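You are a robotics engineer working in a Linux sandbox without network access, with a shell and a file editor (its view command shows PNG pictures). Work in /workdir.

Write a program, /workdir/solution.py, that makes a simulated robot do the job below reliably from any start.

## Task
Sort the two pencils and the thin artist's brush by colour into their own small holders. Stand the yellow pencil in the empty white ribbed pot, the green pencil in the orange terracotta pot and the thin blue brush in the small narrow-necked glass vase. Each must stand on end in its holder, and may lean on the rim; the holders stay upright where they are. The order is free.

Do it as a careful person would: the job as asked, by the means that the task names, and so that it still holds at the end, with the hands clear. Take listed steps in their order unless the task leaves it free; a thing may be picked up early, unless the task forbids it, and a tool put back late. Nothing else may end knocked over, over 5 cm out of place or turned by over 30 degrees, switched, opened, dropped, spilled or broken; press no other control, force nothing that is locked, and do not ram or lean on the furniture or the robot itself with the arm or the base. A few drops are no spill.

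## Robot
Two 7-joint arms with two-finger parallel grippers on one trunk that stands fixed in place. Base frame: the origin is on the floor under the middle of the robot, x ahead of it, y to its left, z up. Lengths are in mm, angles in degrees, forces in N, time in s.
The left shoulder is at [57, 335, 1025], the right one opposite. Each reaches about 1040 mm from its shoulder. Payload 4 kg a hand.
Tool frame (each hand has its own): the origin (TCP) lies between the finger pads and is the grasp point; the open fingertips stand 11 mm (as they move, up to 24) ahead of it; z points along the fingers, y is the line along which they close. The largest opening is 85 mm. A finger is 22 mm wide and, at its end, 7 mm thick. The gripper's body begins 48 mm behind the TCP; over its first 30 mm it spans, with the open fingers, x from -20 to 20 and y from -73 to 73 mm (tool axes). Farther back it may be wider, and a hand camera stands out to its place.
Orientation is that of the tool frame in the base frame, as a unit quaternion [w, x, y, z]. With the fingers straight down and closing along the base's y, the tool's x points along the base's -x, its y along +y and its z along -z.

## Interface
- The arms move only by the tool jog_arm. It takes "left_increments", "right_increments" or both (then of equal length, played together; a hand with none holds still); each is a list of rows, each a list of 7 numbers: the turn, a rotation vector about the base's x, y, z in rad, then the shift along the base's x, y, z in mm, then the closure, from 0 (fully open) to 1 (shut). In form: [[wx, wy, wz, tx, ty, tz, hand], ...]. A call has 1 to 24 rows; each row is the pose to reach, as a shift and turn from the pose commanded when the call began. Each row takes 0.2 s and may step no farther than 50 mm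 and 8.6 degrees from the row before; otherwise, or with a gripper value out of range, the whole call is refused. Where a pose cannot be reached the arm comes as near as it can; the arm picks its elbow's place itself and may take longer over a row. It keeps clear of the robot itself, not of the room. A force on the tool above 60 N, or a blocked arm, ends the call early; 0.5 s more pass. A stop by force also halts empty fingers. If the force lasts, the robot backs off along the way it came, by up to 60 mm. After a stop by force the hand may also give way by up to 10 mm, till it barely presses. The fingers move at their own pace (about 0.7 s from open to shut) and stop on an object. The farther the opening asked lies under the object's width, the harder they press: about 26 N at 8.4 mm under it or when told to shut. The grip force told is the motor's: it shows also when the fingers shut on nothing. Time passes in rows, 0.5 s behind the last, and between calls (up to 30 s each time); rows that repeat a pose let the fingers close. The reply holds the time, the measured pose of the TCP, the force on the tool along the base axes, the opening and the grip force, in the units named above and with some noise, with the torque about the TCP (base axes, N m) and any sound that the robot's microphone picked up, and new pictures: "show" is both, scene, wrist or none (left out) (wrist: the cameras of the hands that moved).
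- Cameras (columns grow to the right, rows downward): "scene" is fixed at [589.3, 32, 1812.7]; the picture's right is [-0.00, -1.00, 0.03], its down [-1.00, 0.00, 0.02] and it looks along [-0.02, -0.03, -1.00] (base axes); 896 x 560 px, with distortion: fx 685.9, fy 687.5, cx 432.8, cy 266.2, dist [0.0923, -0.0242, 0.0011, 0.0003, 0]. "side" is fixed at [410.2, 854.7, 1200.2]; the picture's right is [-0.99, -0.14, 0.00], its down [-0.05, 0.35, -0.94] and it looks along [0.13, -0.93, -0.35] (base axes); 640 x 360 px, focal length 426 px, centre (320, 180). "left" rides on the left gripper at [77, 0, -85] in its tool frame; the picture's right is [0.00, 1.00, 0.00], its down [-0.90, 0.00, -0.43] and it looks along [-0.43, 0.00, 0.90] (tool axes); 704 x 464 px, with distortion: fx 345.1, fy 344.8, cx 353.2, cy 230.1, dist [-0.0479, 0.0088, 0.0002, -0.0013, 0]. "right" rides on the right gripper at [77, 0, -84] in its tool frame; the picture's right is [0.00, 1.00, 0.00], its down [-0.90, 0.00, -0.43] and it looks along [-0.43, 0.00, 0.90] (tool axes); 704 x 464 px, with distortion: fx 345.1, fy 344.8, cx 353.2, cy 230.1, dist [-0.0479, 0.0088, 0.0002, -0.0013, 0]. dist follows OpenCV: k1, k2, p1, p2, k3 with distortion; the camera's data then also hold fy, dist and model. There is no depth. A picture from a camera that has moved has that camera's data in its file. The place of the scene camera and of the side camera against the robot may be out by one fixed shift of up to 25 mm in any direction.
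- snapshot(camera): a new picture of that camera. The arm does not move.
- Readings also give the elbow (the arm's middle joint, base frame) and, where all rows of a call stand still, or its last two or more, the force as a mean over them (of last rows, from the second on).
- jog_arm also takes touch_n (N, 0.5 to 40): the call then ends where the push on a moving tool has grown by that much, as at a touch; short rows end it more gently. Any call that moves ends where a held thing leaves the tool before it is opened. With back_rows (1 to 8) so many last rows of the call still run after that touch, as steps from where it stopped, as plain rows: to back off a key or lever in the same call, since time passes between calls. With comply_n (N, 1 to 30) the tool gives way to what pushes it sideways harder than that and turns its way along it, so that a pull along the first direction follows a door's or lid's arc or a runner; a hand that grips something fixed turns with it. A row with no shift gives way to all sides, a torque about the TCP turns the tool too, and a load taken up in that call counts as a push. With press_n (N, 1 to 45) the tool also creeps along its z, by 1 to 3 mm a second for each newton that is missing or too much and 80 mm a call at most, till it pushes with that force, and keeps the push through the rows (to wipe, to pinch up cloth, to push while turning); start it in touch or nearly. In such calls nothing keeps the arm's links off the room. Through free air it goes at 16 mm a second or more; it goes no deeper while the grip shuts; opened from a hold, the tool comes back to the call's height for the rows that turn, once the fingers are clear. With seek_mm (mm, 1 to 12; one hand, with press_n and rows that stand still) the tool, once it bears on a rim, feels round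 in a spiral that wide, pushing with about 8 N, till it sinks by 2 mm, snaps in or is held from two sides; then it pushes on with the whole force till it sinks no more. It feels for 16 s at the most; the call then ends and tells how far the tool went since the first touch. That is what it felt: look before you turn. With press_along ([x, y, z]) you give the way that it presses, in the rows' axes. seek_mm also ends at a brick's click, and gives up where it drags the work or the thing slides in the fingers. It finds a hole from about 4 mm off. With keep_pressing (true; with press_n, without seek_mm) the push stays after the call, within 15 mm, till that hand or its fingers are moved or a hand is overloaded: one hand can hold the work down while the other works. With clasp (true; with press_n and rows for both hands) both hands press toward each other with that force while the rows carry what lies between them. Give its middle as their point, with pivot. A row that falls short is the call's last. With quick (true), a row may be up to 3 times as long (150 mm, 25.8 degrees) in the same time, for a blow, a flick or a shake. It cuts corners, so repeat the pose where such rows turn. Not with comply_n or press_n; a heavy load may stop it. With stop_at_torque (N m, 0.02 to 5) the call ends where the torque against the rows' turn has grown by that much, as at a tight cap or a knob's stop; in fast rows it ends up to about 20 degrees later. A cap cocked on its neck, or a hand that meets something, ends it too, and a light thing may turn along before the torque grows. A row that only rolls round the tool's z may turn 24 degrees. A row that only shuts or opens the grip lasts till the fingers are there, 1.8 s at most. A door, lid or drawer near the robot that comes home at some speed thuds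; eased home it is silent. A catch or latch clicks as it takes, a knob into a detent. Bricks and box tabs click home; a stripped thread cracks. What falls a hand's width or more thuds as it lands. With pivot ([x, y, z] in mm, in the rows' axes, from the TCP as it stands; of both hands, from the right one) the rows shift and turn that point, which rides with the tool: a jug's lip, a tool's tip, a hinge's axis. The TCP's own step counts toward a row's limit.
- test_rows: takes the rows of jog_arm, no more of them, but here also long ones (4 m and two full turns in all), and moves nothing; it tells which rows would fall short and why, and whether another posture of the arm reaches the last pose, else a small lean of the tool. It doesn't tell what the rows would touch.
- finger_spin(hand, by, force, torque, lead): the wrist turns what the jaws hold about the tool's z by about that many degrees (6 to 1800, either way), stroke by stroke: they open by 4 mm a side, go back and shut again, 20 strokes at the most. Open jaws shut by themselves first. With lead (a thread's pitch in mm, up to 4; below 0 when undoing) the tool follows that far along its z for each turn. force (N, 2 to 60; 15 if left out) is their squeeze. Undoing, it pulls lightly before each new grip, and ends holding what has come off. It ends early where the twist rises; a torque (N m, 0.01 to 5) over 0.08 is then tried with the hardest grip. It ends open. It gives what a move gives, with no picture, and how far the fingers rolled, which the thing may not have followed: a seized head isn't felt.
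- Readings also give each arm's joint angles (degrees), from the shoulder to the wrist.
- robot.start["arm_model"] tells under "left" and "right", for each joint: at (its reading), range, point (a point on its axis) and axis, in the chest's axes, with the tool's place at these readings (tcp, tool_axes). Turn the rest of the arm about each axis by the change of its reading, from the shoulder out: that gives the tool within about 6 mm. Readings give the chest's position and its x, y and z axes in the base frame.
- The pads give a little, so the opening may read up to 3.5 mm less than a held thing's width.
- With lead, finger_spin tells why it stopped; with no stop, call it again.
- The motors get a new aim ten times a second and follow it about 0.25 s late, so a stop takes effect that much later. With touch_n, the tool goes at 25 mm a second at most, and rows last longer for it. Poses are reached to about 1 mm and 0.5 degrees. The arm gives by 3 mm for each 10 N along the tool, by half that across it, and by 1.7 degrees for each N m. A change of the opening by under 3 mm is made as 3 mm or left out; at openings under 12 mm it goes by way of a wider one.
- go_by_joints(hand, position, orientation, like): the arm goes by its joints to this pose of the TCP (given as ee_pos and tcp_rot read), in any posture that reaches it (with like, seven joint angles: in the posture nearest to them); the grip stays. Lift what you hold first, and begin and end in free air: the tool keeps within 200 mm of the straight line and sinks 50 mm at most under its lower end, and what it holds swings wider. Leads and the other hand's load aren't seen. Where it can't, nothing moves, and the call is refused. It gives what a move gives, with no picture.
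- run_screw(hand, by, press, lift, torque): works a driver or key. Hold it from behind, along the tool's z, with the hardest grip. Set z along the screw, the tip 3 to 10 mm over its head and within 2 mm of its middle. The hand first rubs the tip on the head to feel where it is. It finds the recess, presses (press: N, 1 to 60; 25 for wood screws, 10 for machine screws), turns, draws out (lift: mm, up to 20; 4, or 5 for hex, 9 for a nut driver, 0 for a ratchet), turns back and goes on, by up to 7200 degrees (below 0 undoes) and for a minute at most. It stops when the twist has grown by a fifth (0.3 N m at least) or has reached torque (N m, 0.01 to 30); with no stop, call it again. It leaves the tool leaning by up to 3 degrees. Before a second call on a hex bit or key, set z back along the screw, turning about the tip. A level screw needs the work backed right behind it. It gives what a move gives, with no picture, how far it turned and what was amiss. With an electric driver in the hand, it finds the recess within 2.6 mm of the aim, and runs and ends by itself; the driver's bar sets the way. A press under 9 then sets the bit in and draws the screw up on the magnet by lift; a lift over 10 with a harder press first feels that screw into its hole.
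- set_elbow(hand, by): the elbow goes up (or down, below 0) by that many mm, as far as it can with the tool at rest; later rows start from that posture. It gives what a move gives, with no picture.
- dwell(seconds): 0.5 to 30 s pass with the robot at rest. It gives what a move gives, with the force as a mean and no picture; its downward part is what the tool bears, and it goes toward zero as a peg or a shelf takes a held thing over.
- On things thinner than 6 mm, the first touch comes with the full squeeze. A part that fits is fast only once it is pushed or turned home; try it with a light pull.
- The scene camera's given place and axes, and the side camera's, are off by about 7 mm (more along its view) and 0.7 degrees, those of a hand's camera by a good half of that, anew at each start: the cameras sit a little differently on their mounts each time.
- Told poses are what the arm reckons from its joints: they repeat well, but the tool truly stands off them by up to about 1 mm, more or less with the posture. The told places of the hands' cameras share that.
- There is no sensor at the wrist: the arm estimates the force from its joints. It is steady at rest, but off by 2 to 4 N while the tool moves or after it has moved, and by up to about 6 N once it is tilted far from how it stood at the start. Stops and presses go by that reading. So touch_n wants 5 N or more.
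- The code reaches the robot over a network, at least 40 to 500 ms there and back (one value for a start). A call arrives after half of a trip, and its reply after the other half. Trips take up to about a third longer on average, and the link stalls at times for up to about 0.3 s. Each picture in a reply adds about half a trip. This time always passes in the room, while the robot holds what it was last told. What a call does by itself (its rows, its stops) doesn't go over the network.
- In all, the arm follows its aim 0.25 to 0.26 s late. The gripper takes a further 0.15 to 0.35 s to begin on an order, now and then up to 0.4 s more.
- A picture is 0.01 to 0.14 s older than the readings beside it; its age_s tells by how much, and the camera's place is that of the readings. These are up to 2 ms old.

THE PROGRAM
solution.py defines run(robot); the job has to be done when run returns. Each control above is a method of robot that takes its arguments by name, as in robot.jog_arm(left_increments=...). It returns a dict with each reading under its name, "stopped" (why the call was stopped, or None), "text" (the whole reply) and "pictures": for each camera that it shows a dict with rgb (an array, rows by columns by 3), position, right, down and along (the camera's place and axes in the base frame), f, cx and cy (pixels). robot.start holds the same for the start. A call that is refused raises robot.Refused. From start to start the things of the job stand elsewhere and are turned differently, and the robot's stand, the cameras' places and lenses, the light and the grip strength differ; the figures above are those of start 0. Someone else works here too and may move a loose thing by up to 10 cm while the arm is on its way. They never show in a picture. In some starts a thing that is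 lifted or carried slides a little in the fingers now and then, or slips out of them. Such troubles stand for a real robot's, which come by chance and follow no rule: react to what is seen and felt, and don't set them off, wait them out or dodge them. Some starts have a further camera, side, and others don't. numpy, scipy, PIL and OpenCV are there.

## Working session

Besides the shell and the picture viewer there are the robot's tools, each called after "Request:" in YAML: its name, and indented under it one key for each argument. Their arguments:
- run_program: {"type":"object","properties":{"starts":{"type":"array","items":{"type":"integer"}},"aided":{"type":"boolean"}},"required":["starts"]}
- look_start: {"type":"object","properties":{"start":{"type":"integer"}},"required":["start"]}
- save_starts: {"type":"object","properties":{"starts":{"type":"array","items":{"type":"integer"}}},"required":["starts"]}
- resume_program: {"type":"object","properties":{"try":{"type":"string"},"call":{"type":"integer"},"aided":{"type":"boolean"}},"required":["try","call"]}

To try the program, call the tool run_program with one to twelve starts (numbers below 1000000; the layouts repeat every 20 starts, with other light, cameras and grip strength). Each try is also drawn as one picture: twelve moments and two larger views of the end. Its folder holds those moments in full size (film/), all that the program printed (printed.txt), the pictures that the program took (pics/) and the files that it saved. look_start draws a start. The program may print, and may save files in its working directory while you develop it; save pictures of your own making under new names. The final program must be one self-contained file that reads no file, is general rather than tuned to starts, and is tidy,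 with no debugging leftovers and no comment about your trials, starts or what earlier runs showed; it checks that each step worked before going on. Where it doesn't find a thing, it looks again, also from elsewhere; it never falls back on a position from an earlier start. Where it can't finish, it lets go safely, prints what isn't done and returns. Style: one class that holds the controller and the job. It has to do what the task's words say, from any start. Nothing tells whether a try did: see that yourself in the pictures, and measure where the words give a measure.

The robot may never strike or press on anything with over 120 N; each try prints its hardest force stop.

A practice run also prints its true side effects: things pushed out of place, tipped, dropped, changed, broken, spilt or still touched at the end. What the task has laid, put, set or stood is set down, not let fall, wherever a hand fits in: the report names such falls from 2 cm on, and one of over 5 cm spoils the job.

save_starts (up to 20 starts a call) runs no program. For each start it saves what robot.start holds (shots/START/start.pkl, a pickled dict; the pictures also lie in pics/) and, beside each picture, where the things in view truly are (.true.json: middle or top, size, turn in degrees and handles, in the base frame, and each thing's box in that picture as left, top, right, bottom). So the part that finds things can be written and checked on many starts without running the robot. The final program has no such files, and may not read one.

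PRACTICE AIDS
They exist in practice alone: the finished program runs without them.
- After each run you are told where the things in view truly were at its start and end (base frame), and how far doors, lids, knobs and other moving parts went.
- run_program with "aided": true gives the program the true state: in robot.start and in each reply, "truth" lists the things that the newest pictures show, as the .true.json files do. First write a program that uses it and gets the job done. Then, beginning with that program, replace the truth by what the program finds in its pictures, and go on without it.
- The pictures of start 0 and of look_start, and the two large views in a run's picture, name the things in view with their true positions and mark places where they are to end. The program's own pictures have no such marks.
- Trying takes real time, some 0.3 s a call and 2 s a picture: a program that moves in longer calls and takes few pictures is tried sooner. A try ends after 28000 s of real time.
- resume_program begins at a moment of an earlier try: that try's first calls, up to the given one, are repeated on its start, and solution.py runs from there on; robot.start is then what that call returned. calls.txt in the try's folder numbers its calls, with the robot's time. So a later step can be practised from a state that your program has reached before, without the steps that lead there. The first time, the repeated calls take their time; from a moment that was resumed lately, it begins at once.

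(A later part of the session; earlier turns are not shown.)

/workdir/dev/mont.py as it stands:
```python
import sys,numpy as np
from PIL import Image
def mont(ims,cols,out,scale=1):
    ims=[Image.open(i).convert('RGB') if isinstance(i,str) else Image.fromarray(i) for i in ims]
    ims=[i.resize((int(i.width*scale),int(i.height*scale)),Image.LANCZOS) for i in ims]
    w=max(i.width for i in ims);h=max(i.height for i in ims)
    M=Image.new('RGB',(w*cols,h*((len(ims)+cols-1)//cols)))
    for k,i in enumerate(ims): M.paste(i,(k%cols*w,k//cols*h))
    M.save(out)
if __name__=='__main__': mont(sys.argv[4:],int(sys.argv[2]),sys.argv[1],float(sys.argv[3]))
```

```bash
cd /workdir; cat dev/p3_find.py dev/p4_ctl.py
```

```text
# ---------------------------------------------------------------------------- finding things

def tint_map(view, tint):
    """Per pixel, how strongly it shows a colour: about 0.2 on the paint, 0 or less on wood."""
    r, g, b = np.moveaxis(cv2.GaussianBlur(view.rgb, (0, 0), 0.6) * np.float32(view.gain), -1, 0)
    excess = {"yellow": lambda: np.minimum(2 * g - r - b, 2.5 * (r - b) - 2 * (g - b)),
              "green": lambda: g - np.maximum(r, b),
              "blue": lambda: b - np.maximum(r, g),
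              "clay": lambda: r + b - 2 * g - 2 * np.maximum(b - 0.8 * g, 0),
              "grey": lambda: 0.7 * (np.minimum(r, np.minimum(g, b)) * 1.8 - np.maximum(r, np.maximum(g, b))),
              "pale": lambda: b - g}[tint]()
    return excess / (r + g + b + 30)


def strongest_line(image, points, view, length, through=None):
    """The straight run of thin colour that best fills a length: its middle and direction."""
    values, seen = sample(view, points, image)
    across, down = points[0, 1] - points[0, 0], points[1, 0] - points[0, 0]
    step = np.linalg.norm(across)
    disc = cv2.getStructuringElement(cv2.MORPH_ELLIPSE, (int(8 / step) * 2 + 1,) * 2)
    thin = np.minimum(cv2.morphologyEx(values, cv2.MORPH_TOPHAT, disc), values + 0.02)
    r, c = np.nonzero((thin > 0.055) & seen)
    if len(r) * step ** 2 < 100:
        return None
    found, best = None, 0
    for a in np.radians(np.arange(0, 180, 1.5)):
        way = unit(across) * np.cos(a) + unit(down) * np.sin(a)
        side = unit(down) * np.cos(a) - unit(across) * np.sin(a)
        u, v = points[r, c] @ way, points[r, c] @ side
        u0, v0 = u.min() - length, v.min() - 8
        counts = np.zeros((int((v.max() - v0) / 2) + 5, int((u.max() + length - u0) / 6) + 1), np.float32)
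        np.add.at(counts, (((v - v0) / 2).astype(int), ((u - u0) / 6).astype(int)), step ** 2)
        cover = cv2.blur(np.sqrt(np.minimum(cv2.blur(counts, (1, 3)) / 12, 1).clip(0)), (int(length / 12) * 2 + 1, 1))
        if through is not None:
            cover[np.abs(v0 + 2 * np.arange(len(cover)) - through @ side) > 25] = 0
        i, j = np.unravel_index(cover.argmax(), cover.shape)
        if cover[i, j] > best:
            best, normal = cover[i, j], np.cross(way, side)
            found = (way * (u0 + 6 * j + 3) + side * (v0 + 2 * i + 1)
                     + normal * (points[0, 0] @ normal), way)
    return found


def trace_paint(view, stick, points, through=None):
    """The painted part of a stick on the plane of a grid of points.

    Gives its two ends, whether each is seen to end there, and its width along the way."""
    image = tint_map(view, stick["tint"])
    length = stick["paint"][1] - stick["paint"][0]
    line = strongest_line(image, points, view, length, through)
    if line is None:
        return None
    middle, way = line
    normal = unit(np.cross(points[0, 1] - points[0, 0], points[1, 0] - points[0, 0]))
    along, across = np.arange(-length, length), np.arange(-13, 13.1, 0.5)
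    for _ in range(3):
        side = np.cross(normal, way)
        strip = middle + along[:, None, None] * way + across[:, None] * side
        values, seen = sample(view, strip, image)
        values = cv2.blur(values, (1, 3))
        flanks = np.maximum(values[:, :7].mean(1), values[:, -7:].mean(1))
        core = values[:, 16:-16].max(1)
        seen = seen[:, 20:-20].all(1)
        strength = np.minimum(core - flanks, core + 0.03) * seen
        level = np.percentile(strength[np.abs(along) < length / 2], 75)
        painted = strength > max(0.4 * level, 0.035)
        runs, count = ndimage.label(ndimage.binary_closing(painted, np.ones(11)) | painted)
        if not count:
            return None
        run = runs == 1 + np.bincount(runs[painted]).argmax() - 1
        used = run & painted
        if used.sum() < 40:
            return None
        body = np.maximum(values - ((core + np.maximum(flanks, -0.1)) / 2)[:, None], 0)[:, 8:-8]
        centres = body @ across[8:-8] / (body.sum(1) + 1e-6)
        weights = np.ones(used.sum())
        for _ in range(4):
            slope, offset = np.polyfit(along[used], centres[used], 1, w=weights)
            weights = 1 / np.hypot(1, (centres[used] - offset - slope * along[used]) / 0.4)
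        first, last = np.nonzero(run)[0][[0, -1]]
        ends = middle + along[[first, last], None] * (way + slope * side) + offset * side
        middle, way = ends.mean(0), unit(way + slope * side)
    plain = seen & (flanks < 0.4 * level)
    return Record(ends=ends, length=np.linalg.norm(ends[1] - ends[0]), level=level,
                  cover=used.sum() / run.sum(), widths=(body[run] > 0).sum(1) / 2,
                  closed=[first > 8 and plain[first - 8:first].all(),
                          last < len(along) - 9 and plain[last:last + 9].all()])


def find_lying(view, stick, near=None):
    """A stick lying on the table and seen whole: its blunt end and the way to its other end."""
    z = TABLE + stick["radius"]
    points = (level_grid((280, -750), (900, 1500), z, 1.5) if near is None
              else level_grid(near[:2] - 190, (380, 380), z, 1.0))
    paint = trace_paint(view, stick, points)
    start, stop = stick["paint"]
    if paint is None or paint.cover < 0.8 or abs(paint.length - (stop - start)) > 14:
        return None
    way = unit(paint.ends[1] - paint.ends[0])
    if stick["reversible"]:
        beyond = np.arange(3, 21)[:, None] * way
        pale = sample(view, np.array([paint.ends[0] - beyond, paint.ends[1] + beyond]),
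                      tint_map(view, "pale"))[0].mean(1)
        way *= 1 if pale[0] > pale[1] else -1
        blunt = paint.ends.mean(0) - way * (start + stop) / 2
    else:
        third = len(paint.widths) // 3
        forwards = paint.widths[:third].mean() < paint.widths[-third:].mean()
        way *= 1 if forwards else -1
        blunt = paint.ends[int(forwards)] - way * stop
    return Record(blunt=blunt, way=way, middle=blunt + way * stick["length"] / 2,
                  blur=float(footprint(view, blunt + way * stick["length"] / 2)))


def rim_map(view, holder, points):
    """For each point of a level grid, how well the holder's rim shows round it (up to 1), and
    what share of that rim is in view."""
    step = np.linalg.norm(points[0, 1] - points[0, 0])
    gap = 2.8 if holder["tint"] is None else 4.5
    pad = int((holder["ring"] + gap) / step) + 2
    rows, columns = points.shape[:2]
    wide = grid(points[0, 0] - (pad * step, pad * step, 0), (0, step, 0), (step, 0, 0),
                columns + 2 * pad, rows + 2 * pad)
    grey, seen = sample(view, wide, log_grey(view))
    seen = np.float32(seen & (footprint(view, wide) < 1.2 * gap))

    def moved(image, radius, way):
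        shift = np.float32([[1, 0, pad + radius * way[1] / step], [0, 1, pad + radius * way[0] / step]])
        return cv2.warpAffine(image, shift, (columns, rows), flags=cv2.INTER_LINEAR | cv2.WARP_INVERSE_MAP)

    if holder["tint"] is not None:
        tinted = np.clip(sample(view, wide, tint_map(view, holder["tint"]))[0] / 0.08, 0, 1)
    total, share, colour = (np.zeros((rows, columns), np.float32) for _ in range(3))
    for way in map(heading, range(0, 360, 12)):
        inner, on, outer = (moved(grey, holder["ring"] + d, way) for d in (-gap, 0, gap))
        here = moved(seen, holder["ring"], way)
        if holder["tint"] is None:
            total += here * np.tanh(np.maximum(np.minimum(inner, outer) - on, -0.03) / 0.2)
        else:
            total += here * (np.tanh((on - inner) / 0.15) + np.tanh((on - outer) / 0.15)) / 2
            colour += here * moved(tinted, 0.8 * holder["ring"], way)
        share += here
    score = total / np.maximum(share, 20)
    if holder["tint"] is not None:
        score *= np.clip(2.5 * colour / np.maximum(share, 1) - 1, 0, 1)
    return score, share / 30


def find_rim(views, holder, near=None, reach=130):
    """The middle of the holder's rim as the views agree on it, or None."""
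    step = 1.0 if holder["tint"] is None else 2.0
    points = (level_grid((300, -700), (850, 1300), holder["rim"], step) if near is None
              else level_grid(near[:2] - reach, (2 * reach,) * 2, holder["rim"], step))
    votes = np.zeros(points.shape[:2], np.float32)
    for view in views:
        score, share = rim_map(view, holder, points)
        votes += (cv2.dilate(score, np.ones((3, 3))) - 0.2) * (share > 0.6)
    centre = points[np.unravel_index(votes.argmax(), votes.shape)]
    points = level_grid(centre[:2] - 6, (12, 12), holder["rim"], 0.5)
    information, weighted, scores = np.zeros((2, 2)), np.zeros(2), []
    for view in views:
        score, share = rim_map(view, holder, points)
        peak = find_peak(score)
        if peak is None or score.max() < 0.3 or share.mean() < 0.6:
            continue
        sight = centre - view.position
        way = unit(sight)
        weight = (np.eye(3) - np.outer(way, way))[:2, :2] * score.max() / (1 + (sight @ sight) / 300 ** 2)
        information += weight
        weighted += weight @ (points[0, 0, :2] + 0.5 * peak)
        scores.append(float(score.max()))
    if not scores:
        return None
    return Record(centre=np.r_[np.linalg.solve(information, weighted), holder["rim"]],
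                  best=max(scores), count=len(scores))


def find_standing(views, stick, holder, rim):
    """Foot and top of the stick if two views show it standing in the holder, else None."""
    slack = holder["mouth"] - stick["radius"]
    feet = level_grid(-np.full(2, holder["base"]), (2 * holder["base"],) * 2, 0, holder["base"] / 7)
    feet = feet[np.linalg.norm(feet, axis=-1) <= holder["base"]] + (rim[0], rim[1], holder["floor"])
    rests = rim + slack * np.array([heading(a) for a in np.arange(0, 360, 4 if slack > 10 else 45)])
    ways = unit(rests[None] - feet[:, None]).reshape(-1, 3)
    feet = np.repeat(feet, len(rests), axis=0)
    start, stop = stick["paint"]
    along = np.linspace(start + 4, stop - 12, 24) if stick["reversible"] else np.linspace(70, stop - 4, 24)
    points = feet[:, None] + along[:, None] * ways[:, None]
    scores = []
    for view in views:
        size = int(view.focal[0] * 9 / np.linalg.norm(rim - view.position)) * 2 + 3
        image = tint_map(view, stick["tint"])
        thin = np.minimum(cv2.morphologyEx(image, cv2.MORPH_TOPHAT, np.ones((size, size))), image + 0.03)
        values, seen = sample(view, points, np.clip(cv2.GaussianBlur(cv2.dilate(thin, np.ones((3, 3))), (0, 0), 1) / 0.08, 0, 1))
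        if holder["tint"] is not None:
            sight = view.position - points
            crossing = points + sight * ((rim[2] - points[..., 2]) / sight[..., 2])[..., None]
            seen &= (points[..., 2] > rim[2]) | (np.linalg.norm(crossing - rim, axis=-1) < holder["mouth"])
        scores.append((values * seen).sum(1) / (seen.sum(1) + 1.5))
    scores = np.sort(scores, axis=0)[::-1]
    best = (scores[1] + 0.3 * scores.sum(0)).argmax()
    if scores[1, best] < 0.6:
        return None
    return feet[best], feet[best] + stick["length"] * ways[best]


# ---------------------------------------------------------------------------- the job

def run(robot):
    Sorter(robot).work()


class Sorter:
    """Controller and job. A step that goes wrong raises RuntimeError and is taken up again."""

    def __init__(self, robot):
        self.robot = robot
        self.readings = {}
        self.note(robot.start)
        chest = np.array(robot.start["chest position"]), np.array(robot.start["chest axes"])
        self.arms = {h: make_arm(robot.start["arm_model"][h], *chest) for h in SIDE}
        self.closure = {h: 0.0 for h in SIDE}
        self.held = {h: None for h in SIDE}
        self.mounts = {c: np.zeros(6) for c in CAMERAS}
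        self.gains = {c: np.ones(3) for c in CAMERAS}
        self.clutter = None
        self.rims = {}
        self.standing = {}

    # ------------------------------------------------------------------------ readings

    def note(self, reply):
        self.readings.update({k: v for k, v in reply.items() if k.startswith(tuple(SIDE))})
        return reply.get("stopped")

    def pose(self, hand):
        w, x, y, z = self.readings[f"{hand}_tcp_rot"]
        return np.array(self.readings[f"{hand}_ee_pos"]), Rotation.from_quat([x, y, z, w]).as_matrix()

    def joints(self, hand):
        return np.array(self.readings[f"{hand}_joint angles"])

    def opening(self, hand):
        return self.readings[f"{hand}_gripper_width"]

    def look(self, camera):
        view = make_view(self.robot.snapshot(camera=camera)["pictures"][camera], camera)
        mount(view, self.mounts[camera])
        view.gain = self.gains[camera]
        return view

    # ------------------------------------------------------------------------ clearance

    def room_gap(self, points):
        """Distance from points to the nearest clutter or holder, the table left out."""
        gap = np.full(points.shape[:-1], 500.0)
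        if self.clutter is not None:
            cells = np.clip((points - ROOM_CORNER) // CELL, 0, np.array(ROOM_CELLS) - 1).astype(int)
            gap = self.clutter[cells[..., 0], cells[..., 1], cells[..., 2]]
        for _, holder in JOBS:
            if holder["name"] in self.rims:
                aside = np.linalg.norm(points[..., :2] - self.rims[holder["name"]][:2], axis=-1)
                for radius, top in holder["outline"]:
                    out, over = aside - radius, points[..., 2] - top
                    gap = np.minimum(gap, np.hypot(np.maximum(out, 0), np.maximum(over, 0)))
        for foot, top in self.standing.values():
            along = np.clip((points - foot) @ (top - foot) / ((top - foot) @ (top - foot)), 0, 1)
            gap = np.minimum(gap, np.linalg.norm(points - foot - along[..., None] * (top - foot), axis=-1) - 14)
        return gap

    def body(self, hand):
        """Spheres that cover an arm as it stands, with what it holds."""
        p, rot = self.pose(hand)
        centres, radii = arm_spheres(self.arms[hand], p, rot, np.array(self.readings[f"{hand}_elbow"]),
                                     self.opening(hand))
        if self.held[hand] is not None:
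            centres = np.vstack([centres, p + self.stick_points(self.held[hand]) @ rot.T])
            radii = np.r_[radii, np.full(len(centres) - len(radii), 15)]
        return centres, radii

    @staticmethod
    def stick_points(hold):
        return hold.tip + np.linspace(0, hold.stick["length"], 9)[:, None] * hold.way

    def crowding(self, hand, p, rot, elbow, opening, mind_other=True):
        """Cost of an arm's nearness to the room and the robot; infinite where it would touch."""
        centres, radii = arm_spheres(self.arms[hand], p, rot, elbow, opening)
        gap = self.room_gap(centres) - radii
        gap[..., 6:] = np.minimum(gap[..., 6:], centres[..., 6:, 2] - radii[6:] - TABLE)
        gap = np.minimum(gap, np.linalg.norm(centres[..., :2], axis=-1) - radii - 90)
        to_base = centres[..., :-5, :] - self.arms[hand].shoulder
        to_base[..., 2] = np.maximum(to_base[..., 2], 0)
        gap[..., :-5] = np.minimum(gap[..., :-5], np.linalg.norm(to_base, axis=-1) - radii[:-5] - 70)
        if mind_other:
            for centre, radius in zip(*self.body(OTHER[hand])):
                gap = np.minimum(gap, np.linalg.norm(centres - centre, axis=-1) - radii - radius - 25)
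        wanted = np.where(centres[..., 2] > 1050, 80, 35)
        cost = (np.maximum(1 - gap / wanted, 0) ** 2).sum(-1) * 2
        return np.where(gap.min(-1) < 2, np.inf, cost)

    def rate(self, hand, stages, mind_other=True):
        """Best posture for each of n candidates that pass through stages (p, rot, opening).

        Gives the joint angles (stages, n, 7) and the costs (n)."""
        solved = [postures(self.arms[hand], p, rot) for p, rot, _ in stages]
        total = sum(cost for _, _, cost in solved) / len(stages)
        for (a, _, _), (b, _, _) in zip(solved, solved[1:]):
            total += ((a - b) ** 2).sum(-1) / 90 ** 2
        total[total > np.sort(total, axis=1)[:, 7:8]] = np.inf
        for (p, rot, opening), (_, elbow, _) in zip(stages, solved):
            n, k = np.nonzero(np.isfinite(total))
            total[n, k] += self.crowding(hand, p[n], rot[n], elbow[n, k], opening, mind_other)
        near = (((solved[0][0] - self.joints(hand)) / 400) ** 2).sum(-1)
        n, k = np.arange(len(total)), (total + near).argmin(1)
        return np.array([q[n, k] for q, _, _ in solved]), total[n, k]

    # ------------------------------------------------------------------------ motion

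    def rows(self, hand, goals, step):
        """Poses from the present one through the goals, in steps that jog_arm takes."""
        p, rot = self.pose(hand)
        path = []
        for goal, goal_rot in goals:
            swing = Rotation.from_matrix(goal_rot @ rot.T).as_rotvec()
            count = int(max(np.linalg.norm(goal - p), np.linalg.norm(swing) * 300) / step) + 1
            path += [(p + (goal - p) * t, Rotation.from_rotvec(swing * t).as_matrix() @ rot)
                     for t in np.arange(1, count + 1) / count]
            p, rot = goal, goal_rot
        return path

    def increments(self, hand, path):
        p, rot = self.pose(hand)
        return {f"{hand}_increments": [
            np.r_[Rotation.from_matrix(r @ rot.T).as_rotvec(), x - p, self.closure[hand]].tolist()
            for x, r in path]}

    def glide(self, hand, *goals, step=30, touch=None):
        """Move in straight lines through the goals (p, rot). Tells whether a touch ended it."""
        path = self.rows(hand, goals, step)
        extra = {} if touch is None else {"touch_n": touch}
        for i in range(0, len(path), 24):
            stopped = self.note(self.robot.jog_arm(**self.increments(hand, path[i:i + 24]), **extra))
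            self.check_hold(hand)
            if stopped and touch is None:
                raise RuntimeError(f"the {hand} arm was stopped: {stopped}")
            if stopped:
                return True
        if np.linalg.norm(self.pose(hand)[0] - goals[-1][0]) > 8:
            raise RuntimeError(f"the {hand} hand fell short of its goal")
        return False

    def fingers(self, hand, opening):
        self.closure[hand] = 1 - opening / FULL_OPENING
        still = [0.0] * 6 + [self.closure[hand]]
        self.note(self.robot.jog_arm(**{f"{hand}_increments": [still] * 6}))

    def check_hold(self, hand):
        if self.held[hand] is not None and self.opening(hand) < 1.2:
            name, self.held[hand] = self.held[hand].stick["name"], None
            raise RuntimeError(f"the {name} has slipped out of the fingers")

    def route_cost(self, hand, stops):
        """Cost of moving by the joints through a list of postures."""
        q = np.vstack([np.linspace(a, b, int(np.abs(a - b).max() / 4) + 2)[1:] for a, b in zip(stops, stops[1:])])
        p, rot, points, _ = forward(self.arms[hand], q)
        cost = self.crowding(hand, p, rot, points[:, 3], self.opening(hand))
        cost += (np.maximum(np.abs(p[:, 1]) - 700, 0) / 50) ** 2 + (np.maximum(p[:, 2] - 1350, 0) / 50) ** 2
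        if self.held[hand] is not None:
            stick = p[:, None] + self.stick_points(self.held[hand]) @ np.swapaxes(rot, 1, 2)
            gap = np.minimum(self.room_gap(stick), stick[..., 2] - TABLE).min(1)
            for centre, radius in zip(*self.body(OTHER[hand])):
                gap = np.minimum(gap, np.linalg.norm(stick - centre, axis=-1).min(1) - radius - 20)
            cost += np.where(gap < 8, np.inf, 3 * np.maximum(1 - gap / 45, 0) ** 2)
        return cost.max() + cost.sum() / 10 + len(q) / 30 + 0.3 * len(stops)

    def routes(self, hand, goal):
        """Clear ways from the present posture to the goal's, the best first."""
        arm, start = self.arms[hand], self.joints(hand)

        def shifted(q, by):
            p, rot = forward(arm, q)[:2]
            options, _, cost = postures(arm, (p + by)[None], rot[None])
            cost = cost[0] + ((options[0] - q) ** 2).sum(-1) / 30 ** 2
            return [options[0, cost.argmin()]] if np.isfinite(cost.min()) else []

        shifts = [(0, 0, 90), (-80, 0, 160), (-60, 150 * SIDE[hand], 130)]
        leads, tails = ([[]] + [shifted(q, by) for by in shifts] for q in (start, goal))
        options = [a + b for a in leads for b in tails]
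        options += [shifted((start + goal) / 2, by) for by in shifts + [(100, 0, 60), (0, 0, 250)]]
        costs = [self.route_cost(hand, [start] + via + [goal]) for via in options]
        return [options[i] + [goal] for i in np.argsort(costs) if np.isfinite(costs[i])]

    def swing(self, hand, goal):
        """Go by the joints to a posture, on a way that is clear. Tells whether it got there."""
        for attempt in range(3):
            routes = self.routes(hand, goal)
            if len(routes) <= attempt:
                return False
            try:
                for stop in routes[attempt]:
                    start = self.joints(hand)
                    for q in np.linspace(start, stop, int(np.abs(stop - start).max() / 75) + 2)[1:]:
                        self.go(hand, q)
                return True
            except self.robot.Refused:
                continue
        return False

    def go(self, hand, q):
        p, rot = forward(self.arms[hand], q)[:2]
        stopped = self.note(self.robot.go_by_joints(
            hand=hand, position=p.tolist(), like=q.tolist(),
            orientation=np.roll(Rotation.from_matrix(rot).as_quat(), 1).tolist()))
        self.check_hold(hand)
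        if stopped:
            raise RuntimeError(f"the {hand} arm was stopped: {stopped}")

    def visit(self, hand, p, yaw, pitch):
        """Bring the hand to a pose in free air. Tells whether it got there."""
        p, rot = np.array(p, float), hand_axes(yaw, pitch)
        if np.abs(self.pose(hand)[0] - p).max() < 10 and np.abs(self.pose(hand)[1] - rot).max() < 0.05:
            return True
        q, cost = self.rate(hand, [(p[None], rot[None], self.opening(hand))])
        return bool(np.isfinite(cost[0])) and self.swing(hand, q[0, 0])

    def park(self, hand):
        return self.visit(hand, (400, 530 * SIDE[hand], 1170), -25 * SIDE[hand], 45)

    # ------------------------------------------------------------------------ survey

    def survey(self):
        """Look the table over, calibrate the cameras, find the holders and map the clutter."""
        views = [make_view(self.robot.start["pictures"][h], h) for h in SIDE]
        pairs = []
        p, rot = self.pose("right")
        self.glide("right", (np.array([440, -430, 1170.0]), rot))
        for hand, side in SIDE.items():
            if self.visit(hand, (520, 170 * side, 1130), -90 * side, 35):
                views.append(self.look(hand))
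            for p, pitch in (((520, 170 * side, 1180), 42), ((600, 200 * side, 1230), 78)):
                if self.visit(hand, p, 0, pitch):
                    views.append(self.look(hand))
                    self.glide(hand, (np.array(p) + (0, 60.0 * side, 0), self.pose(hand)[1]), step=20)
                    views.append(self.look(hand))
                    pairs.append(views[-2:])
            if self.park(hand):
                views.append(self.look(hand))
        views.append(self.look("scene"))
        errors, left_over = calibrate(views)
        if left_over > 3:
            raise RuntimeError("the cameras could not be calibrated")
        self.mounts = dict(zip(CAMERAS, errors))
        self.balance_colours(views)
        for _, holder in JOBS:
            rim = find_rim(views, holder)
            if rim is not None and rim.count >= 2:
                self.rims[holder["name"]] = rim.centre
        self.map_clutter(np.vstack([stereo_points(*pair) for pair in pairs]))
        return views

    def balance_colours(self, views):
        """Gains for each camera that give the table its usual colour."""
        points = level_grid((450, -400), (250, 800), TABLE, 4)
        for camera in CAMERAS:
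            own = [view for view in views if view.camera == camera]
            wood = np.median(np.vstack([rgb[seen] for rgb, seen in
                                        (sample(view, points, view.rgb) for view in own)]), axis=0)
            self.gains[camera] = np.clip(np.array([1.42, 1, 0.62]) * wood[1] / wood, 0.8, 1.25)
            for view in own:
                view.gain = self.gains[camera]

    def map_clutter(self, points):
        """Distance field of all that stands on the table, but for the holders."""
        points = points[(points[:, 2] > TABLE + 22) & (points[:, 0] > 380)]
        for _, holder in JOBS:
            if holder["name"] in self.rims:
                aside = np.linalg.norm(points[:, :2] - self.rims[holder["name"]][:2], axis=1)
                points = points[(aside > holder["outline"][0][0] + 25) | (points[:, 2] > holder["rim"] + 50)]
        counts = np.histogramdd((points - ROOM_CORNER) / CELL, ROOM_CELLS, [(0, n) for n in ROOM_CELLS])[0]
        solid = (counts > 0) & (ndimage.uniform_filter(counts, 3) * 27 > 25)
        low = int((1000 - ROOM_CORNER[2]) / CELL)
        solid[..., :low] = np.maximum.accumulate(solid[..., low - 1::-1], axis=2)[..., ::-1]
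        self.clutter = np.maximum(ndimage.distance_transform_edt(~solid) - 0.5, 0) * CELL
```

```bash
cd /workdir; cat dev/p5_job.py dev/p6_job.py; cat dev/dbg.py dev/trace.py dev/build.sh dev/show.sh dev/logs.py
```

```text
    # ------------------------------------------------------------------------ planning

    @staticmethod
    def grip_pose(stick, lying, flipped, tilt):
        """Pose of the hand with its fingertips on the table round the stick, and the hold
        that this gives. The hand leans by tilt toward the end that will be the upper one."""
        way = -lying.way if flipped else lying.way
        tip = lying.blunt + lying.way * stick["length"] * flipped
        reach = stick["grip"] - 6 * flipped
        rot = hand_axes(bearing(way), -tilt)
        corner = np.array([PAD_HALF, 0, FINGERTIP])
        p = tip + way * (reach + PAD_HALF * max(1 - tilt / 30, 0.3)) - rot @ corner
        p[2] = TABLE - (rot @ corner)[2]
        return p, rot, Record(stick=stick, flipped=flipped, tip=(tip - p) @ rot, way=way @ rot)

    def stand_poses(self, hold, holder, rot):
        """Tool positions with the stick's tip over the mouth, and on the holder's floor."""
        lean = (rot @ hold.way) * (1, 1, 0) / np.sin(np.radians(LEAN)) * (holder is not VASE)
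        above = self.rims[holder["name"]] + 30 * UP + FOOT_OFFSET * lean - rot @ hold.tip
        return above, above - (30 + holder["rim"] - holder["floor"]) * UP

    def plan_stand(self, hand, hold, holder):
        """Ways to hold the stick over and in its holder: tool axes, first posture and cost."""
        pitch = np.degrees(np.arctan2(hold.way[0], -hold.way[2]))
        leans = [(0, 0)] if holder is VASE else [(LEAN, toward) for toward in (0, 45, -45, 90, -90, 180)]
        rot, extra = [], []
        for yaw in range(-180, 180, 12):
            for lean, toward in leans:
                rot.append(turn(heading(yaw + toward + 90), lean) @ hand_axes(yaw, pitch))
                extra.append(abs(toward) / 200)
        rot = np.array(rot)
        above, down = self.stand_poses(hold, holder, rot)
        stages = [(above, rot, 8), (down, rot, RELEASE), (down - 55 * rot[:, :, 2], rot, RELEASE)]
        q, cost = self.rate(hand, stages, mind_other=False)
        return rot, q[0], cost + extra

    def plan_pick(self, stick, lying, holder):
        """Grips on a lying stick from which it can be stood in its holder, the best first."""
        plans = []
        for hand in SIDE:
            for flipped in (False, True)[:1 + stick["reversible"]]:
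                for tilt in (0, 10, 20, 30):
                    p, rot, hold = self.grip_pose(stick, lying, flipped, tilt)
                    stages = [((p + HOVER * UP)[None], rot[None], FULL_OPENING), (p[None], rot[None], PINCH)]
                    q, cost = self.rate(hand, stages, mind_other=False)
                    if not np.isfinite(cost[0]):
                        continue
                    _, ends, costs = self.plan_stand(hand, hold, holder)
                    total = cost[0] + (costs + (((ends - q[0]) / 150) ** 2).sum(-1)).min()
                    total += ((tilt - 15) / 15) ** 2 + 0.5 * flipped
                    if np.isfinite(total):
                        plans.append(Record(hand=hand, flipped=flipped, tilt=tilt, hover=q[0, 0], cost=total))
        return sorted(plans, key=lambda plan: plan.cost)

    def plan_watch(self, hand, targets, facing=None, keep_off=(), heights=(25, 40, 55)):
        """Postures from which a hand's camera sees the target points, the best first.

        facing is the normal of a plane that must not be seen edge on."""
        middle = targets.mean(0)
        azimuth, height, distance, roll = (a.ravel() for a in np.meshgrid(
            np.arange(0, 360, 20), heights, (270, 350, 450, 580), (-45, 0, 45)))
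        rot = (turn(UP, azimuth) @ turn([0, 1, 0], height) @ turn([1, 0, 0], roll) @ hand_axes(0, 103))
        sight = (turn(UP, azimuth) @ turn([0, 1, 0], height))[:, :, 0]
        eyes = middle - sight * distance[:, None]
        extra = (distance / 330) ** 2 + (roll / 70) ** 2
        if facing is not None:
            squarely = np.abs(sight @ facing)
            extra += np.where(squarely < 0.4, np.inf, 6 * (1 - squarely) ** 2)
        others, radii = self.body(OTHER[hand])
        lines = eyes[:, None, None] + np.linspace(0, 0.94, 25)[:, None, None] * (targets - eyes[:, None, None])
        for centre, radius in zip(others[6:31], radii[6:31]):
            extra[np.linalg.norm(lines - centre, axis=-1).min((1, 2)) < radius] = np.inf
        extra[self.room_gap(lines[:, :21]).min((1, 2)) < 3] = np.inf
        p = eyes - rot @ CAMERA_AT
        keep = np.isfinite(extra)
        if not keep.any():
            return []
        q, cost = self.rate(hand, [(p[keep], rot[keep], FULL_OPENING)])
        cost = cost + extra[keep] + (((q[0] - self.joints(hand)) / 250) ** 2).sum(-1)
        centres, sizes = arm_spheres(self.arms[hand], p[keep], rot[keep],
                                     forward(self.arms[hand], q[0])[2][:, 3], FULL_OPENING)
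        for shift in keep_off:
            for centre, radius in zip(others + shift, radii):
                cost[(np.linalg.norm(centres - centre, axis=-1) - sizes).min(1) < radius + 30] = np.inf
        return [q[0, i] for i in np.argsort(cost) if np.isfinite(cost[i])]

    # ------------------------------------------------------------------------ looking

    def overview(self):
        """Pictures of the table with both arms out of the way; follows holders that moved."""
        for hand in SIDE:
            self.park(hand)
        views = [self.look(camera) for camera in CAMERAS]
        for _, holder in JOBS:
            self.follow_holder(views, holder)
        return views

    def follow_holder(self, views, holder):
        """Update a holder's place from new views. Tells whether they show it."""
        known = self.rims.get(holder["name"])
        if known is not None:
            rim = find_rim(views, holder, known, reach=8)
            if rim is not None and np.linalg.norm(rim.centre - known) < 4:
                return True
        rim = find_rim(views, holder, known)
        if rim is None or (rim.count < 2 and rim.best < 0.5):
            return False
        self.rims[holder["name"]] = rim.centre
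        return True

    def search(self):
        """Yield closer pictures of the table, patch by patch."""
        for hand, x, y in (("left", 500, 200), ("right", 500, -200), ("right", 780, -100),
                           ("left", 780, 200), ("left", 980, 50), ("right", 550, -500), ("left", 520, 480)):
            if self.park(OTHER[hand]) and self.watch(hand, np.array([[x, y, TABLE + 100.0]]), heights=(60, 80)):
                yield self.look(hand)

    def watch(self, hand, targets, **demands):
        """Bring a hand's camera to where it sees the targets. Tells whether it got there."""
        return any(self.swing(hand, q) for q in self.plan_watch(hand, targets, **demands)[:4])

    def locate_holder(self, views, holder):
        if self.follow_holder(views, holder):
            return
        views = list(views)
        for view in self.search():
            views.append(view)
            rim = find_rim(views, holder)
            if rim is not None and rim.count >= 2:
                self.rims[holder["name"]] = rim.centre
                return
        raise RuntimeError(f"the {holder['name']} is nowhere to be seen")

    def locate_stick(self, views, stick):
        found = [lying for lying in (find_lying(view, stick) for view in views) if lying is not None]
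        if found:
            return min(found, key=lambda lying: lying.blur)
        for view in self.search():
            lying = find_lying(view, stick)
            if lying is not None:
                return lying
        raise RuntimeError(f"the {stick['name']} is nowhere to be seen")

    def look_between_fingers(self, hand, stick, lying, flipped):
        """The lying stick's place from close up, by the end of its paint next to the grip."""
        view = self.look(hand)
        view.clear[2:-2, 2:-2] = 255
        way = -lying.way if flipped else lying.way
        at = stick["paint"][0 if flipped else 1]
        expected = lying.blunt + lying.way * at
        side = np.cross(UP, way)
        paint = trace_paint(view, stick, grid(expected - 150 * way - 30 * side, way, side, 190, 60), expected)
        if paint is None:
            return None
        low, high = sorted(paint.ends, key=lambda end: end @ way)
        if np.linalg.norm(high - expected) > 9 or angle_between(high - low, way) > 6:
            return None
        way = unit(high - low) * (-1 if flipped else 1)
        return Record(blunt=high - way * at, way=way, middle=high + way * (stick["length"] / 2 - at))

    def measure_hold(self, hand, view):
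        """Update how the stick sits in the fingers from the other hand's picture."""
        hold = self.held[hand]
        stick = hold.stick
        p, rot = self.pose(hand)
        pinch = np.array([0, 0, FINGERTIP - 5])
        points = grid(p + rot @ (-230, 0, -130), rot[:, 2], rot[:, 0], 350, 240)
        paint = trace_paint(view, stick, points, p + rot @ pinch)
        if paint is None:
            return False
        ends = (paint.ends - p) @ rot
        far = int(np.linalg.norm(ends - pinch, axis=1).argmax())
        way = unit(ends[1 - far] - ends[far])
        bare = stick["length"] - stick["paint"][1] if hold.flipped else stick["paint"][0]
        tip = ends[far] - way * bare
        if (not paint.closed[far] or paint.length < 60 or np.linalg.norm(np.cross(pinch - tip, way)) > 18
                or not 90 < (pinch - tip) @ way < stick["length"]):
            return False
        hold.tip, hold.way = tip, way
        return True

    # ------------------------------------------------------------------------ picking

    def pick(self, stick, lying, holder):
        """Pinch the stick and lift it. Gives the hand that holds it."""
        for plan in self.plan_pick(stick, lying, holder)[:4]:
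            if self.park(OTHER[plan.hand]) and self.swing(plan.hand, plan.hover):
                break
        else:
            raise RuntimeError(f"there is no way to grip the {stick['name']}")
        hand = plan.hand
        moved = RuntimeError(f"the {stick['name']} is not where it was seen")
        closer = find_lying(self.look(hand), stick, lying.middle)
        if closer is None or np.linalg.norm(closer.blunt - lying.blunt) > 15 or angle_between(closer.way, lying.way) > 8:
            raise moved
        p, rot, _ = self.grip_pose(stick, closer, plan.flipped, plan.tilt)
        self.closure[hand] = 1 - PINCH / FULL_OPENING
        self.glide(hand, (p + 60 * UP, rot), (p + 16 * UP, rot), step=12)
        lying = self.look_between_fingers(hand, stick, closer, plan.flipped)
        if lying is None:
            raise moved
        p, rot, hold = self.grip_pose(stick, lying, plan.flipped, plan.tilt)
        self.glide(hand, (p + 13 * UP, rot), step=6)
        if not self.lower(hand, p, rot, 3):
            raise RuntimeError(f"the fingers did not come down on the table round the {stick['name']}")
        self.fingers(hand, 0)
        if not 3 < self.opening(hand) < 12 or self.look_between_fingers(hand, stick, lying, plan.flipped) is None:
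            raise RuntimeError(f"the fingers missed the {stick['name']}")
        self.held[hand] = hold
        self.glide(hand, (p + 15 * UP, rot), step=5)
        self.glide(hand, (p + HOVER * UP, rot), step=15)
        return hand

    def lower(self, hand, p, rot, tolerance):
        """Go down gently to a touch. Tells whether it came at the height of p."""
        height = np.inf
        for _ in range(4):
            touched = self.glide(hand, (p - (tolerance + 3) * UP, rot), step=4, touch=6)
            before, height = height, self.pose(hand)[0][2] - p[2]
            if not touched or height < tolerance or before - height < 1.5:
                break
        return touched and height < tolerance

    # ------------------------------------------------------------------------ standing

    def carry(self, hand, holder):
        """Turn the stick upright over its holder. Gives the tool's axes there."""
        rot, q, cost = self.plan_stand(hand, self.held[hand], holder)
        cost = cost + (((q - self.joints(hand)) / 150) ** 2).sum(-1)
        for i in np.argsort(cost)[:5]:
            if np.isfinite(cost[i]) and self.swing(hand, q[i]):
                return rot[i]
        raise RuntimeError(f"there is no way to the {holder['name']}")

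    def aim(self, hand, holder, rot):
        """Line the stick up over the mouth by the other hand's camera. Gives the tool's axes."""
        hold, helper = self.held[hand], OTHER[hand]
        wanted = rot @ hold.way
        p, now = self.pose(hand)
        targets = np.array([self.rims[holder["name"]] + 5 * UP, p + now @ hold.tip,
                            p + now @ (hold.tip + 110 * hold.way)])
        spots = self.plan_watch(helper, targets, now[:, 1], [-150 * UP, -150 * UP - 60 * now[:, 2]], (35, 45, 55))
        for spot in spots[:12:3]:
            if not self.swing(helper, spot):
                continue
            for _ in range(5):
                view = self.look(helper)
                rim = find_rim([view], holder, self.rims[holder["name"]])
                if rim is None or not self.measure_hold(hand, view):
                    break
                self.rims[holder["name"]] = rim.centre
                rot = Rotation.align_vectors([wanted], [rot @ hold.way])[0].as_matrix() @ rot
                above = self.stand_poses(hold, holder, rot)[0] - 14 * UP
                p, now = self.pose(hand)
                miss = above + rot @ hold.tip - p - now @ hold.tip
                if np.linalg.norm(miss) < 2 and angle_between(now @ hold.way, wanted) < 1.5:
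                    return rot
                lift = min(np.linalg.norm(miss[:2]), 20) * UP
                self.glide(hand, (above + lift, rot), (above, rot), step=8)
        raise RuntimeError(f"the {hold.stick['name']} could not be lined up with the {holder['name']}")

    def insert(self, hand, holder, rot):
        """Lower the stick till it stands on the holder's floor, let go and draw back."""
        hold = self.held[hand]
        above, down = self.stand_poses(hold, holder, rot)
        self.glide(hand, (above - 50 * UP, rot), step=4, touch=6)
        self.look(OTHER[hand])
        if not self.lower(hand, down, rot, 7):
            self.glide(hand, (above, rot), step=8)
            raise RuntimeError(f"the {hold.stick['name']} did not reach the floor of the {holder['name']}")
        self.look(OTHER[hand])
        self.held[hand] = None
        self.fingers(hand, RELEASE)
        p = self.pose(hand)[0]
        self.standing[hold.stick["name"]] = (p + rot @ hold.tip, p + rot @ self.stick_points(hold)[-1])
        self.glide(hand, (p - 55 * rot[:, 2], rot), (p - 70 * rot[:, 2] + 80 * UP, rot), step=12)
        self.fingers(hand, FULL_OPENING)
        self.confirm([self.look(camera) for camera in CAMERAS], hold.stick, holder)

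    def confirm(self, views, stick, holder):
        found = find_standing(views, stick, holder, self.rims[holder["name"]])
        if found is None:
            self.standing.pop(stick["name"], None)
        else:
            self.standing[stick["name"]] = found
        return found is not None

    def recover(self):
        """Bring both hands, open, to a safe height."""
        for hand in SIDE:
            p, rot = self.pose(hand)
            if p[2] < TABLE + 70:
                self.fingers(hand, PINCH)
                self.glide(hand, (p + HOVER * UP, rot), step=20)
            if self.held[hand] is None and self.opening(hand) < 80:
                self.fingers(hand, FULL_OPENING)

    # ------------------------------------------------------------------------ the whole job

    def work(self):
        self.survey()
        for stick, holder in JOBS:
            for _ in range(4):
                try:
                    views = self.overview()
                    self.locate_holder(views, holder)
                    hand = self.pick(stick, self.locate_stick(views, stick), holder)
                    self.insert(hand, holder, self.aim(hand, holder, self.carry(hand, holder)))
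                except RuntimeError as trouble:
                    print(f"Trying again: {trouble}.")
                    if any(self.held.values()):
                        return
                    self.recover()
                if stick["name"] in self.standing:
                    break
        views = self.overview()
        for stick, holder in JOBS:
            print(stick["name"], self.confirm(views, stick, holder))


import pickle, time
LOG=[]
_look=Sorter.look; _note=Sorter.note; _survey=Sorter.survey; _go=Sorter.go; _mc=Sorter.map_clutter
np.set_printoptions(suppress=True,linewidth=200,precision=1)
def slim(v):
    d=dict(vars(v)); d['rgb']=cv2.imencode('.png',d['rgb'])[1]; del d['clear']; return d
def dlook(s,c):
    r=s.robot.snapshot(camera=c); v=make_view(r['pictures'][c],c); mount(v,s.mounts[c]); v.gain=s.gains[c]
    v.truth=r.get('truth'); v.poses={h:s.pose(h) for h in SIDE}; v.n=len(LOG); v.clock=s.clock
    v.held={h:None if s.held[h] is None else dict(vars(s.held[h])) for h in SIDE}; v.rims=dict(s.rims)
    v.tag=sys._getframe(1).f_code.co_name
    LOG.append(v); return v
def dnote(s,r):
    s.clock=r.get('clock',getattr(s,'clock',0)); s.reply=r
    if r.get('stopped'): print('   STOP',s.clock,r['stopped'])
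    return _note(s,r)
def dgo(s,h,q):
    t=s.clock
    try: _go(s,h,q)
    except s.robot.Refused as e: print('   REFUSED',h,q,e); raise
    if np.abs(s.joints(h)-q).max()>30: print('   go differs',h,q,s.joints(h))
def dsurvey(s):
    t=time.process_time(); V=_survey(s); s.survey_views=V
    print('survey',s.clock,'cpu',round(time.process_time()-t),len(V),{k:v for k,v in s.rims.items()}); return V
def dmc(s,P):
    _mc(s,P); np.savez_compressed('clutter.npz',c=s.clutter.astype(np.float16))
import sys
Sorter.look=dlook; Sorter.note=dnote; Sorter.go=dgo; Sorter.survey=dsurvey; Sorter.map_clutter=dmc
def run(robot):
    s=Sorter(robot)
    try: s.work()
    finally:
        pickle.dump(dict(views=[slim(v) for v in LOG],survey=[slim(v) for v in getattr(s,'survey_views',[])],rims=s.rims,mounts=s.mounts),open('log.pkl','wb'))

def tr(T):
    return [(t['name'][:3],[int(x) for x in t['centre']],int(t['yaw']),t['tilt']) for t in T or [] if t['name'] in('pencil','art brush') and t['centre'][2]>767]
def wrapm(name,fmt):
    f=getattr(Sorter,name)
    def g(s,*a,**k):
        try: r=f(s,*a,**k)
        except RuntimeError as e: print(f' {s.clock} {name} raised {e}'); raise
        print(f' {s.clock} {name}',fmt(s,a,r)); return r
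    setattr(Sorter,name,g)
def hs(s,h):
    H=s.held[h]
    if H is None: return None
    p,R=s.pose(h); return f'w={s.opening(h)} tip {H.tip[::2]} ang {np.degrees(np.arctan2(H.way[0],-H.way[2])):.1f} mid {p+R@(H.tip+H.way*H.stick["length"]/2)}'
LY=lambda r: r and f'{r.middle} {bearing(r.way):.1f}'
wrapm('locate_stick',lambda s,a,r:(a[1]['tint'],LY(r)))
wrapm('plan_pick',lambda s,a,r:[(p.hand[0],int(p.flipped),p.tilt,round(float(p.cost),1)) for p in r[:4]])
wrapm('look_between_fingers',lambda s,a,r:LY(r))
wrapm('lower',lambda s,a,r:(bool(r),s.pose(a[0])[0]-a[1]))
wrapm('pick',lambda s,a,r:hs(s,r))
wrapm('carry',lambda s,a,r:(hs(s,a[0]),r[:,2].round(2).tolist()))
wrapm('measure_hold',lambda s,a,r:(r,hs(s,a[0]),tr(a[1].truth),a[1].n))
wrapm('aim',lambda s,a,r:s.rims[a[1]['name']])
wrapm('confirm',lambda s,a,r:(a[1]['tint'],r and (np.mean(s.standing[a[1]['name']],0),round(angle_between(np.diff(s.standing[a[1]['name']],axis=0)[0],UP))),tr(a[0][-1].truth)))
_n2=Sorter.note
def n3(s,r):
    if r.get('stopped') and 'as much as was asked' in r['stopped']:
        s.clock=r['clock']; return _note(s,r)
    return _n2(s,r)
Sorter.note=n3
cd /workdir; cat dev/p1_head.py dev/p2_cam.py dev/p3_find.py dev/p4_ctl.py dev/p5_job.py dev/p6_job.py > dev/lib.py
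cat dev/lib.py "$@" > solution.py; python3 -m py_compile solution.py
for d in "$@"; do for e in /workdir/runs/$d; do echo "#### $e"; sed 's/array(//g;s/np.float64//g;s/),/,/g' $e/printed.txt | cut -c1-${W:-230}; done; done
import pickle,sys,glob; sys.path.insert(0,'/workdir/dev')
from lib import *
from mont import mont
np.set_printoptions(suppress=True,linewidth=200,precision=1)
def fat(d):
    v=Record(**d); v.rgb=cv2.imdecode(v.rgb,1)
    v.clear=make_view(dict(rgb=v.rgb,position=v.position,right=v.axes[:,0],down=v.axes[:,1],along=v.axes[:,2],f=v.focal[0],cx=v.centre[0],cy=v.centre[1]),v.camera).clear
    return v
def loadlog(d):
    L=pickle.load(open(f'/workdir/runs/{d}/log.pkl','rb'))
    L['views']=[fat(v) for v in L['views']]; L['survey']=[fat(v) for v in L['survey']]; return L
def lab(v):
    im=v.rgb.copy(); cv2.putText(im,f'{v.n} {v.camera} {v.tag} {v.clock}',(4,18),0,.6,(255,255,0),2); return im
if __name__=='__main__':
    L=loadlog(sys.argv[1])
    if len(sys.argv)==2: print([(v.n,v.camera[0],v.tag,v.clock) for v in L['views']])
    else: mont([lab(L['views'][int(i)]) for i in sys.argv[4:]],int(sys.argv[2]),'/workdir/v.png',float(sys.argv[3]))
```

```bash
cd /workdir; sh dev/show.sh '007*'; python3 dev/logs.py 007_start18; python3 dev/logs.py 007_start0; ls runs runs/007_start18; cat runs/007_start0/calls.txt | tail -30 | cut -c1-200
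```

```text
#### /workdir/runs/007_start0
survey 70.3 cpu 29 15 {'white ribbed pot': [775.3, 104.1, 852. ], 'terracotta pot': [790.1, -53.8, 857. ], 'glass vase': [ 457.3, -223.2,  909. ])}
 70.3 locate_stick ('yellow', '[583.6 274.4 763.8] 102.5')
 70.3 plan_pick [('l', 0, 20, 0.9, ('l', 0, 10, 1.0, ('l', 1, 10, 1.2, ('l', 1, 20, 1.3)]
 114.0 look_between_fingers [583.8 270.4 763.8] 102.4
 117.3 lower (True, [-0.4,  0.2, -0.3]))
 119.9 look_between_fingers [584.2 268.4 763.8] 102.4
 124.0 pick w=7.6 tip [-130.9   71.6] ang 70.0 mid [584.  269.9 863.9]
 130.3 carry ('w=7.6 tip [-130.9   71.6] ang 70.0 mid [809.8 125.6 966.2]', [0.84, -0.25, -0.48])
 134.3 measure_hold (True, 'w=7.6 tip [-129.3   72.4] ang 70.1 mid [811.  125.3 967.8]', [('pen', [810, 125, 969], 34, 81)], 19)
 136.3 measure_hold (True, 'w=7.6 tip [-129.2   72.4] ang 70.1 mid [811.7 125.3 952.5]', [('pen', [811, 125, 954], 35, 81)], 20)
 136.3 aim [776.  103.8 852. ]
 144.6 lower (False, [ 1.4,  0.5, -5.3]))
Trying again: the yellow pencil did not reach the floor of the white ribbed pot.
#### /workdir/runs/007_start18
survey 63.5 cpu 29 15 {'white ribbed pot': [1016.1,   27.9,  852. ], 'terracotta pot': [ 686.5, -194.9,  857. ], 'glass vase': [ 548.4, -210.2,  909. ])}
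 63.5 locate_stick ('yellow', '[545.  173.4 763.8] -69.5')
 63.5 plan_pick [('l', 0, 10, 1.2, ('r', 0, 10, 1.7, ('l', 0, 20, 1.8, ('l', 0, 0, 2.1)]
 99.7 look_between_fingers [543.8 173.4 763.8] -69.5
 102.7 lower (True, [ 0.4, -0.3,  0.2]))
 104.9 look_between_fingers [544.2 175.3 763.8] -69.6
   STOP 107.8 stopped in row 5 (left hand): the held thing left the tool; the commanded pose is now the measured one
 107.8 pick raised the yellow pencil has slipped out of the fingers
Trying again: the yellow pencil has slipped out of the fingers.
 116.3 locate_stick ('yellow', '[546.7 170.9 763.8] -70.4')
 116.3 plan_pick [('l', 0, 10, 1.2, ('r', 0, 10, 1.7, ('l', 0, 20, 1.8, ('l', 0, 0, 2.1)]
 126.2 look_between_fingers [545.8 171.5 763.8] -70.2
 129.2 lower (True, [ 0.8, -0.3,  0.1]))
 131.4 look_between_fingers [546.2 172.7 763.8] -70.0
   STOP 134.7 stopped in row 6 (left hand): the held thing left the tool; the commanded pose is now the measured one
 134.7 pick raised the yellow pencil has slipped out of the fingers
Trying again: the yellow pencil has slipped out of the fingers.
 143.2 locate_stick ('yellow', '[551.3 163.6 763.8] -69.0')
 143.2 plan_pick [('l', 0, 10, 1.2, ('r', 0, 10, 1.7, ('l', 0, 20, 1.9, ('l', 0, 0, 2.1)]
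 153.0 look_between_fingers [549.6 164.2 763.8] -68.9
 155.9 lower (True, [-0.,  0., -0.]))
 158.4 look_between_fingers [549.7 165.4 763.8] -69.4
   STOP 161.6 stopped in row 6 (left hand): the held thing left the tool; the commanded pose is now the measured one
 161.6 pick raised the yellow pencil has slipped out of the fingers
Trying again: the yellow pencil has slipped out of the fingers.
 170.0 locate_stick ('yellow', '[553.4 163.2 763.8] -69.1')
 170.0 plan_pick [('l', 0, 10, 1.2, ('r', 0, 10, 1.7, ('l', 0, 20, 1.9, ('l', 0, 0, 2.1)]
 179.9 look_between_fingers [552.5 163.7 763.8] -69.2
 182.8 lower (True, [-0.8,  0.3, -0. ]))
 185.0 look_between_fingers [551.5 164.4 763.8] -68.6
 188.4 pick w=6.8 tip [-140.7   46.9] ang 80.0 mid [552.4 163.7 863.7]
 195.6 carry ('w=6.5 tip [-140.7   46.9] ang 80.0 mid [998.4 -11.4 966.3]', [0.92, -0.36, -0.17])
 200.8 measure_hold (True, 'w=6.5 tip [-145.9   49.7] ang 80.0 mid [1000.6  -10.7  960.9]', [('pen', [999, -11, 966], -116, 95)], 37)
 202.1 measure_hold (True, 'w=6.5 tip [-144.    48.7] ang 80.1 mid [998.2 -11.  955.3]', [('pen', [997, -11, 959], -115, 95)], 38)
 203.5 measure_hold (True, 'w=6.5 tip [-143.    48.7] ang 80.1 mid [998.8  -9.5 953.5]', [('pen', [998, -10, 956], -116, 95)], 39)
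 203.5 aim [1016.    29.1  852. ]
 211.3 lower (False, [ 0.3, -0.2, -5.9]))
Trying again: the yellow pencil did not reach the floor of the white ribbed pot.
[(0, 'l', 'survey', 5.8), (1, 'l', 'survey', 14.8), (2, 'l', 'survey', 16.4), (3, 'l', 'survey', 22.7), (4, 'l', 'survey', 24.6), (5, 'l', 'survey', 31.8), (6, 'r', 'survey', 37.8), (7, 'r', 'survey', 46.7), (8, 'r', 'survey', 48.4), (9, 'r', 'survey', 54.6), (10, 'r', 'survey', 56.2), (11, 'r', 'survey', 63.5), (12, 's', 'survey', 63.5), (13, 'l', 'overview', 63.5), (14, 'r', 'overview', 63.5), (15, 's', 'overview', 63.5), (16, 'l', 'pick', 97.2), (17, 'l', 'look_between_fingers', 99.7), (18, 'l', 'look_between_fingers', 104.9), (19, 'l', 'overview', 116.3), (20, 'r', 'overview', 116.3), (21, 's', 'overview', 116.3), (22, 'l', 'pick', 123.7), (23, 'l', 'look_between_fingers', 126.2), (24, 'l', 'look_between_fingers', 131.4), (25, 'l', 'overview', 143.2), (26, 'r', 'overview', 143.2), (27, 's', 'overview', 143.2), (28, 'l', 'pick', 150.5), (29, 'l', 'look_between_fingers', 153.0), (30, 'l', 'look_between_fingers', 158.4), (31, 'l', 'overview', 170.0), (32, 'r', 'overview', 170.0), (33, 's', 'overview', 170.0), (34, 'l', 'pick', 177.4), (35, 'l', 'look_between_fingers', 179.9), (36, 'l', 'look_between_fingers', 185.0), (37, 'r', 'aim', 200.8), (38, 'r', 'aim', 202.1), (39, 'r', 'aim', 203.5), (40, 'r', 'insert', 206.6)]
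[(0, 'l', 'survey', 7.6), (1, 'l', 'survey', 17.1), (2, 'l', 'survey', 19.1), (3, 'l', 'survey', 25.9), (4, 'l', 'survey', 27.9), (5, 'l', 'survey', 35.7), (6, 'r', 'survey', 42.2), (7, 'r', 'survey', 51.7), (8, 'r', 'survey', 53.8), (9, 'r', 'survey', 60.5), (10, 'r', 'survey', 62.6), (11, 'r', 'survey', 70.3), (12, 's', 'survey', 70.3), (13, 'l', 'overview', 70.3), (14, 'r', 'overview', 70.3), (15, 's', 'overview', 70.3), (16, 'l', 'pick', 111.0), (17, 'l', 'look_between_fingers', 114.0), (18, 'l', 'look_between_fingers', 119.9), (19, 'r', 'aim', 134.3), (20, 'r', 'aim', 136.3), (21, 'r', 'insert', 139.6)]
runs:
002_start0
003_start11
003_start18
004_start15
004_start3
005_start0
006_start0
007_start0
007_start18

runs/007_start18:
calls.txt
clutter.npz
film
film.png
log.pkl
pics
printed.txt
solution.py
29 62.9 s snapshot
30 66.7 s go_by_joints
31 70.3 s go_by_joints
32 70.6 s snapshot
33 71.1 s snapshot
34 97.2 s snapshot
35 97.7 s snapshot
36 98.1 s snapshot
37 103.3 s go_by_joints
38 107.2 s go_by_joints
39 111.0 s go_by_joints
40 111.3 s snapshot
41 114.0 s jog_arm
42 114.2 s snapshot
43 115.4 s jog_arm
44 117.3 s jog_arm
45 119.9 s jog_arm
46 120.2 s snapshot
47 122.0 s jog_arm
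48 124.0 s jog_arm
49 126.7 s go_by_joints
50 130.3 s go_by_joints
51 134.3 s go_by_joints
52 134.6 s snapshot
53 136.3 s jog_arm
54 136.6 s snapshot
55 139.6 s jog_arm
56 139.8 s snapshot
57 144.6 s jog_arm
58 148.6 s jog_arm
```

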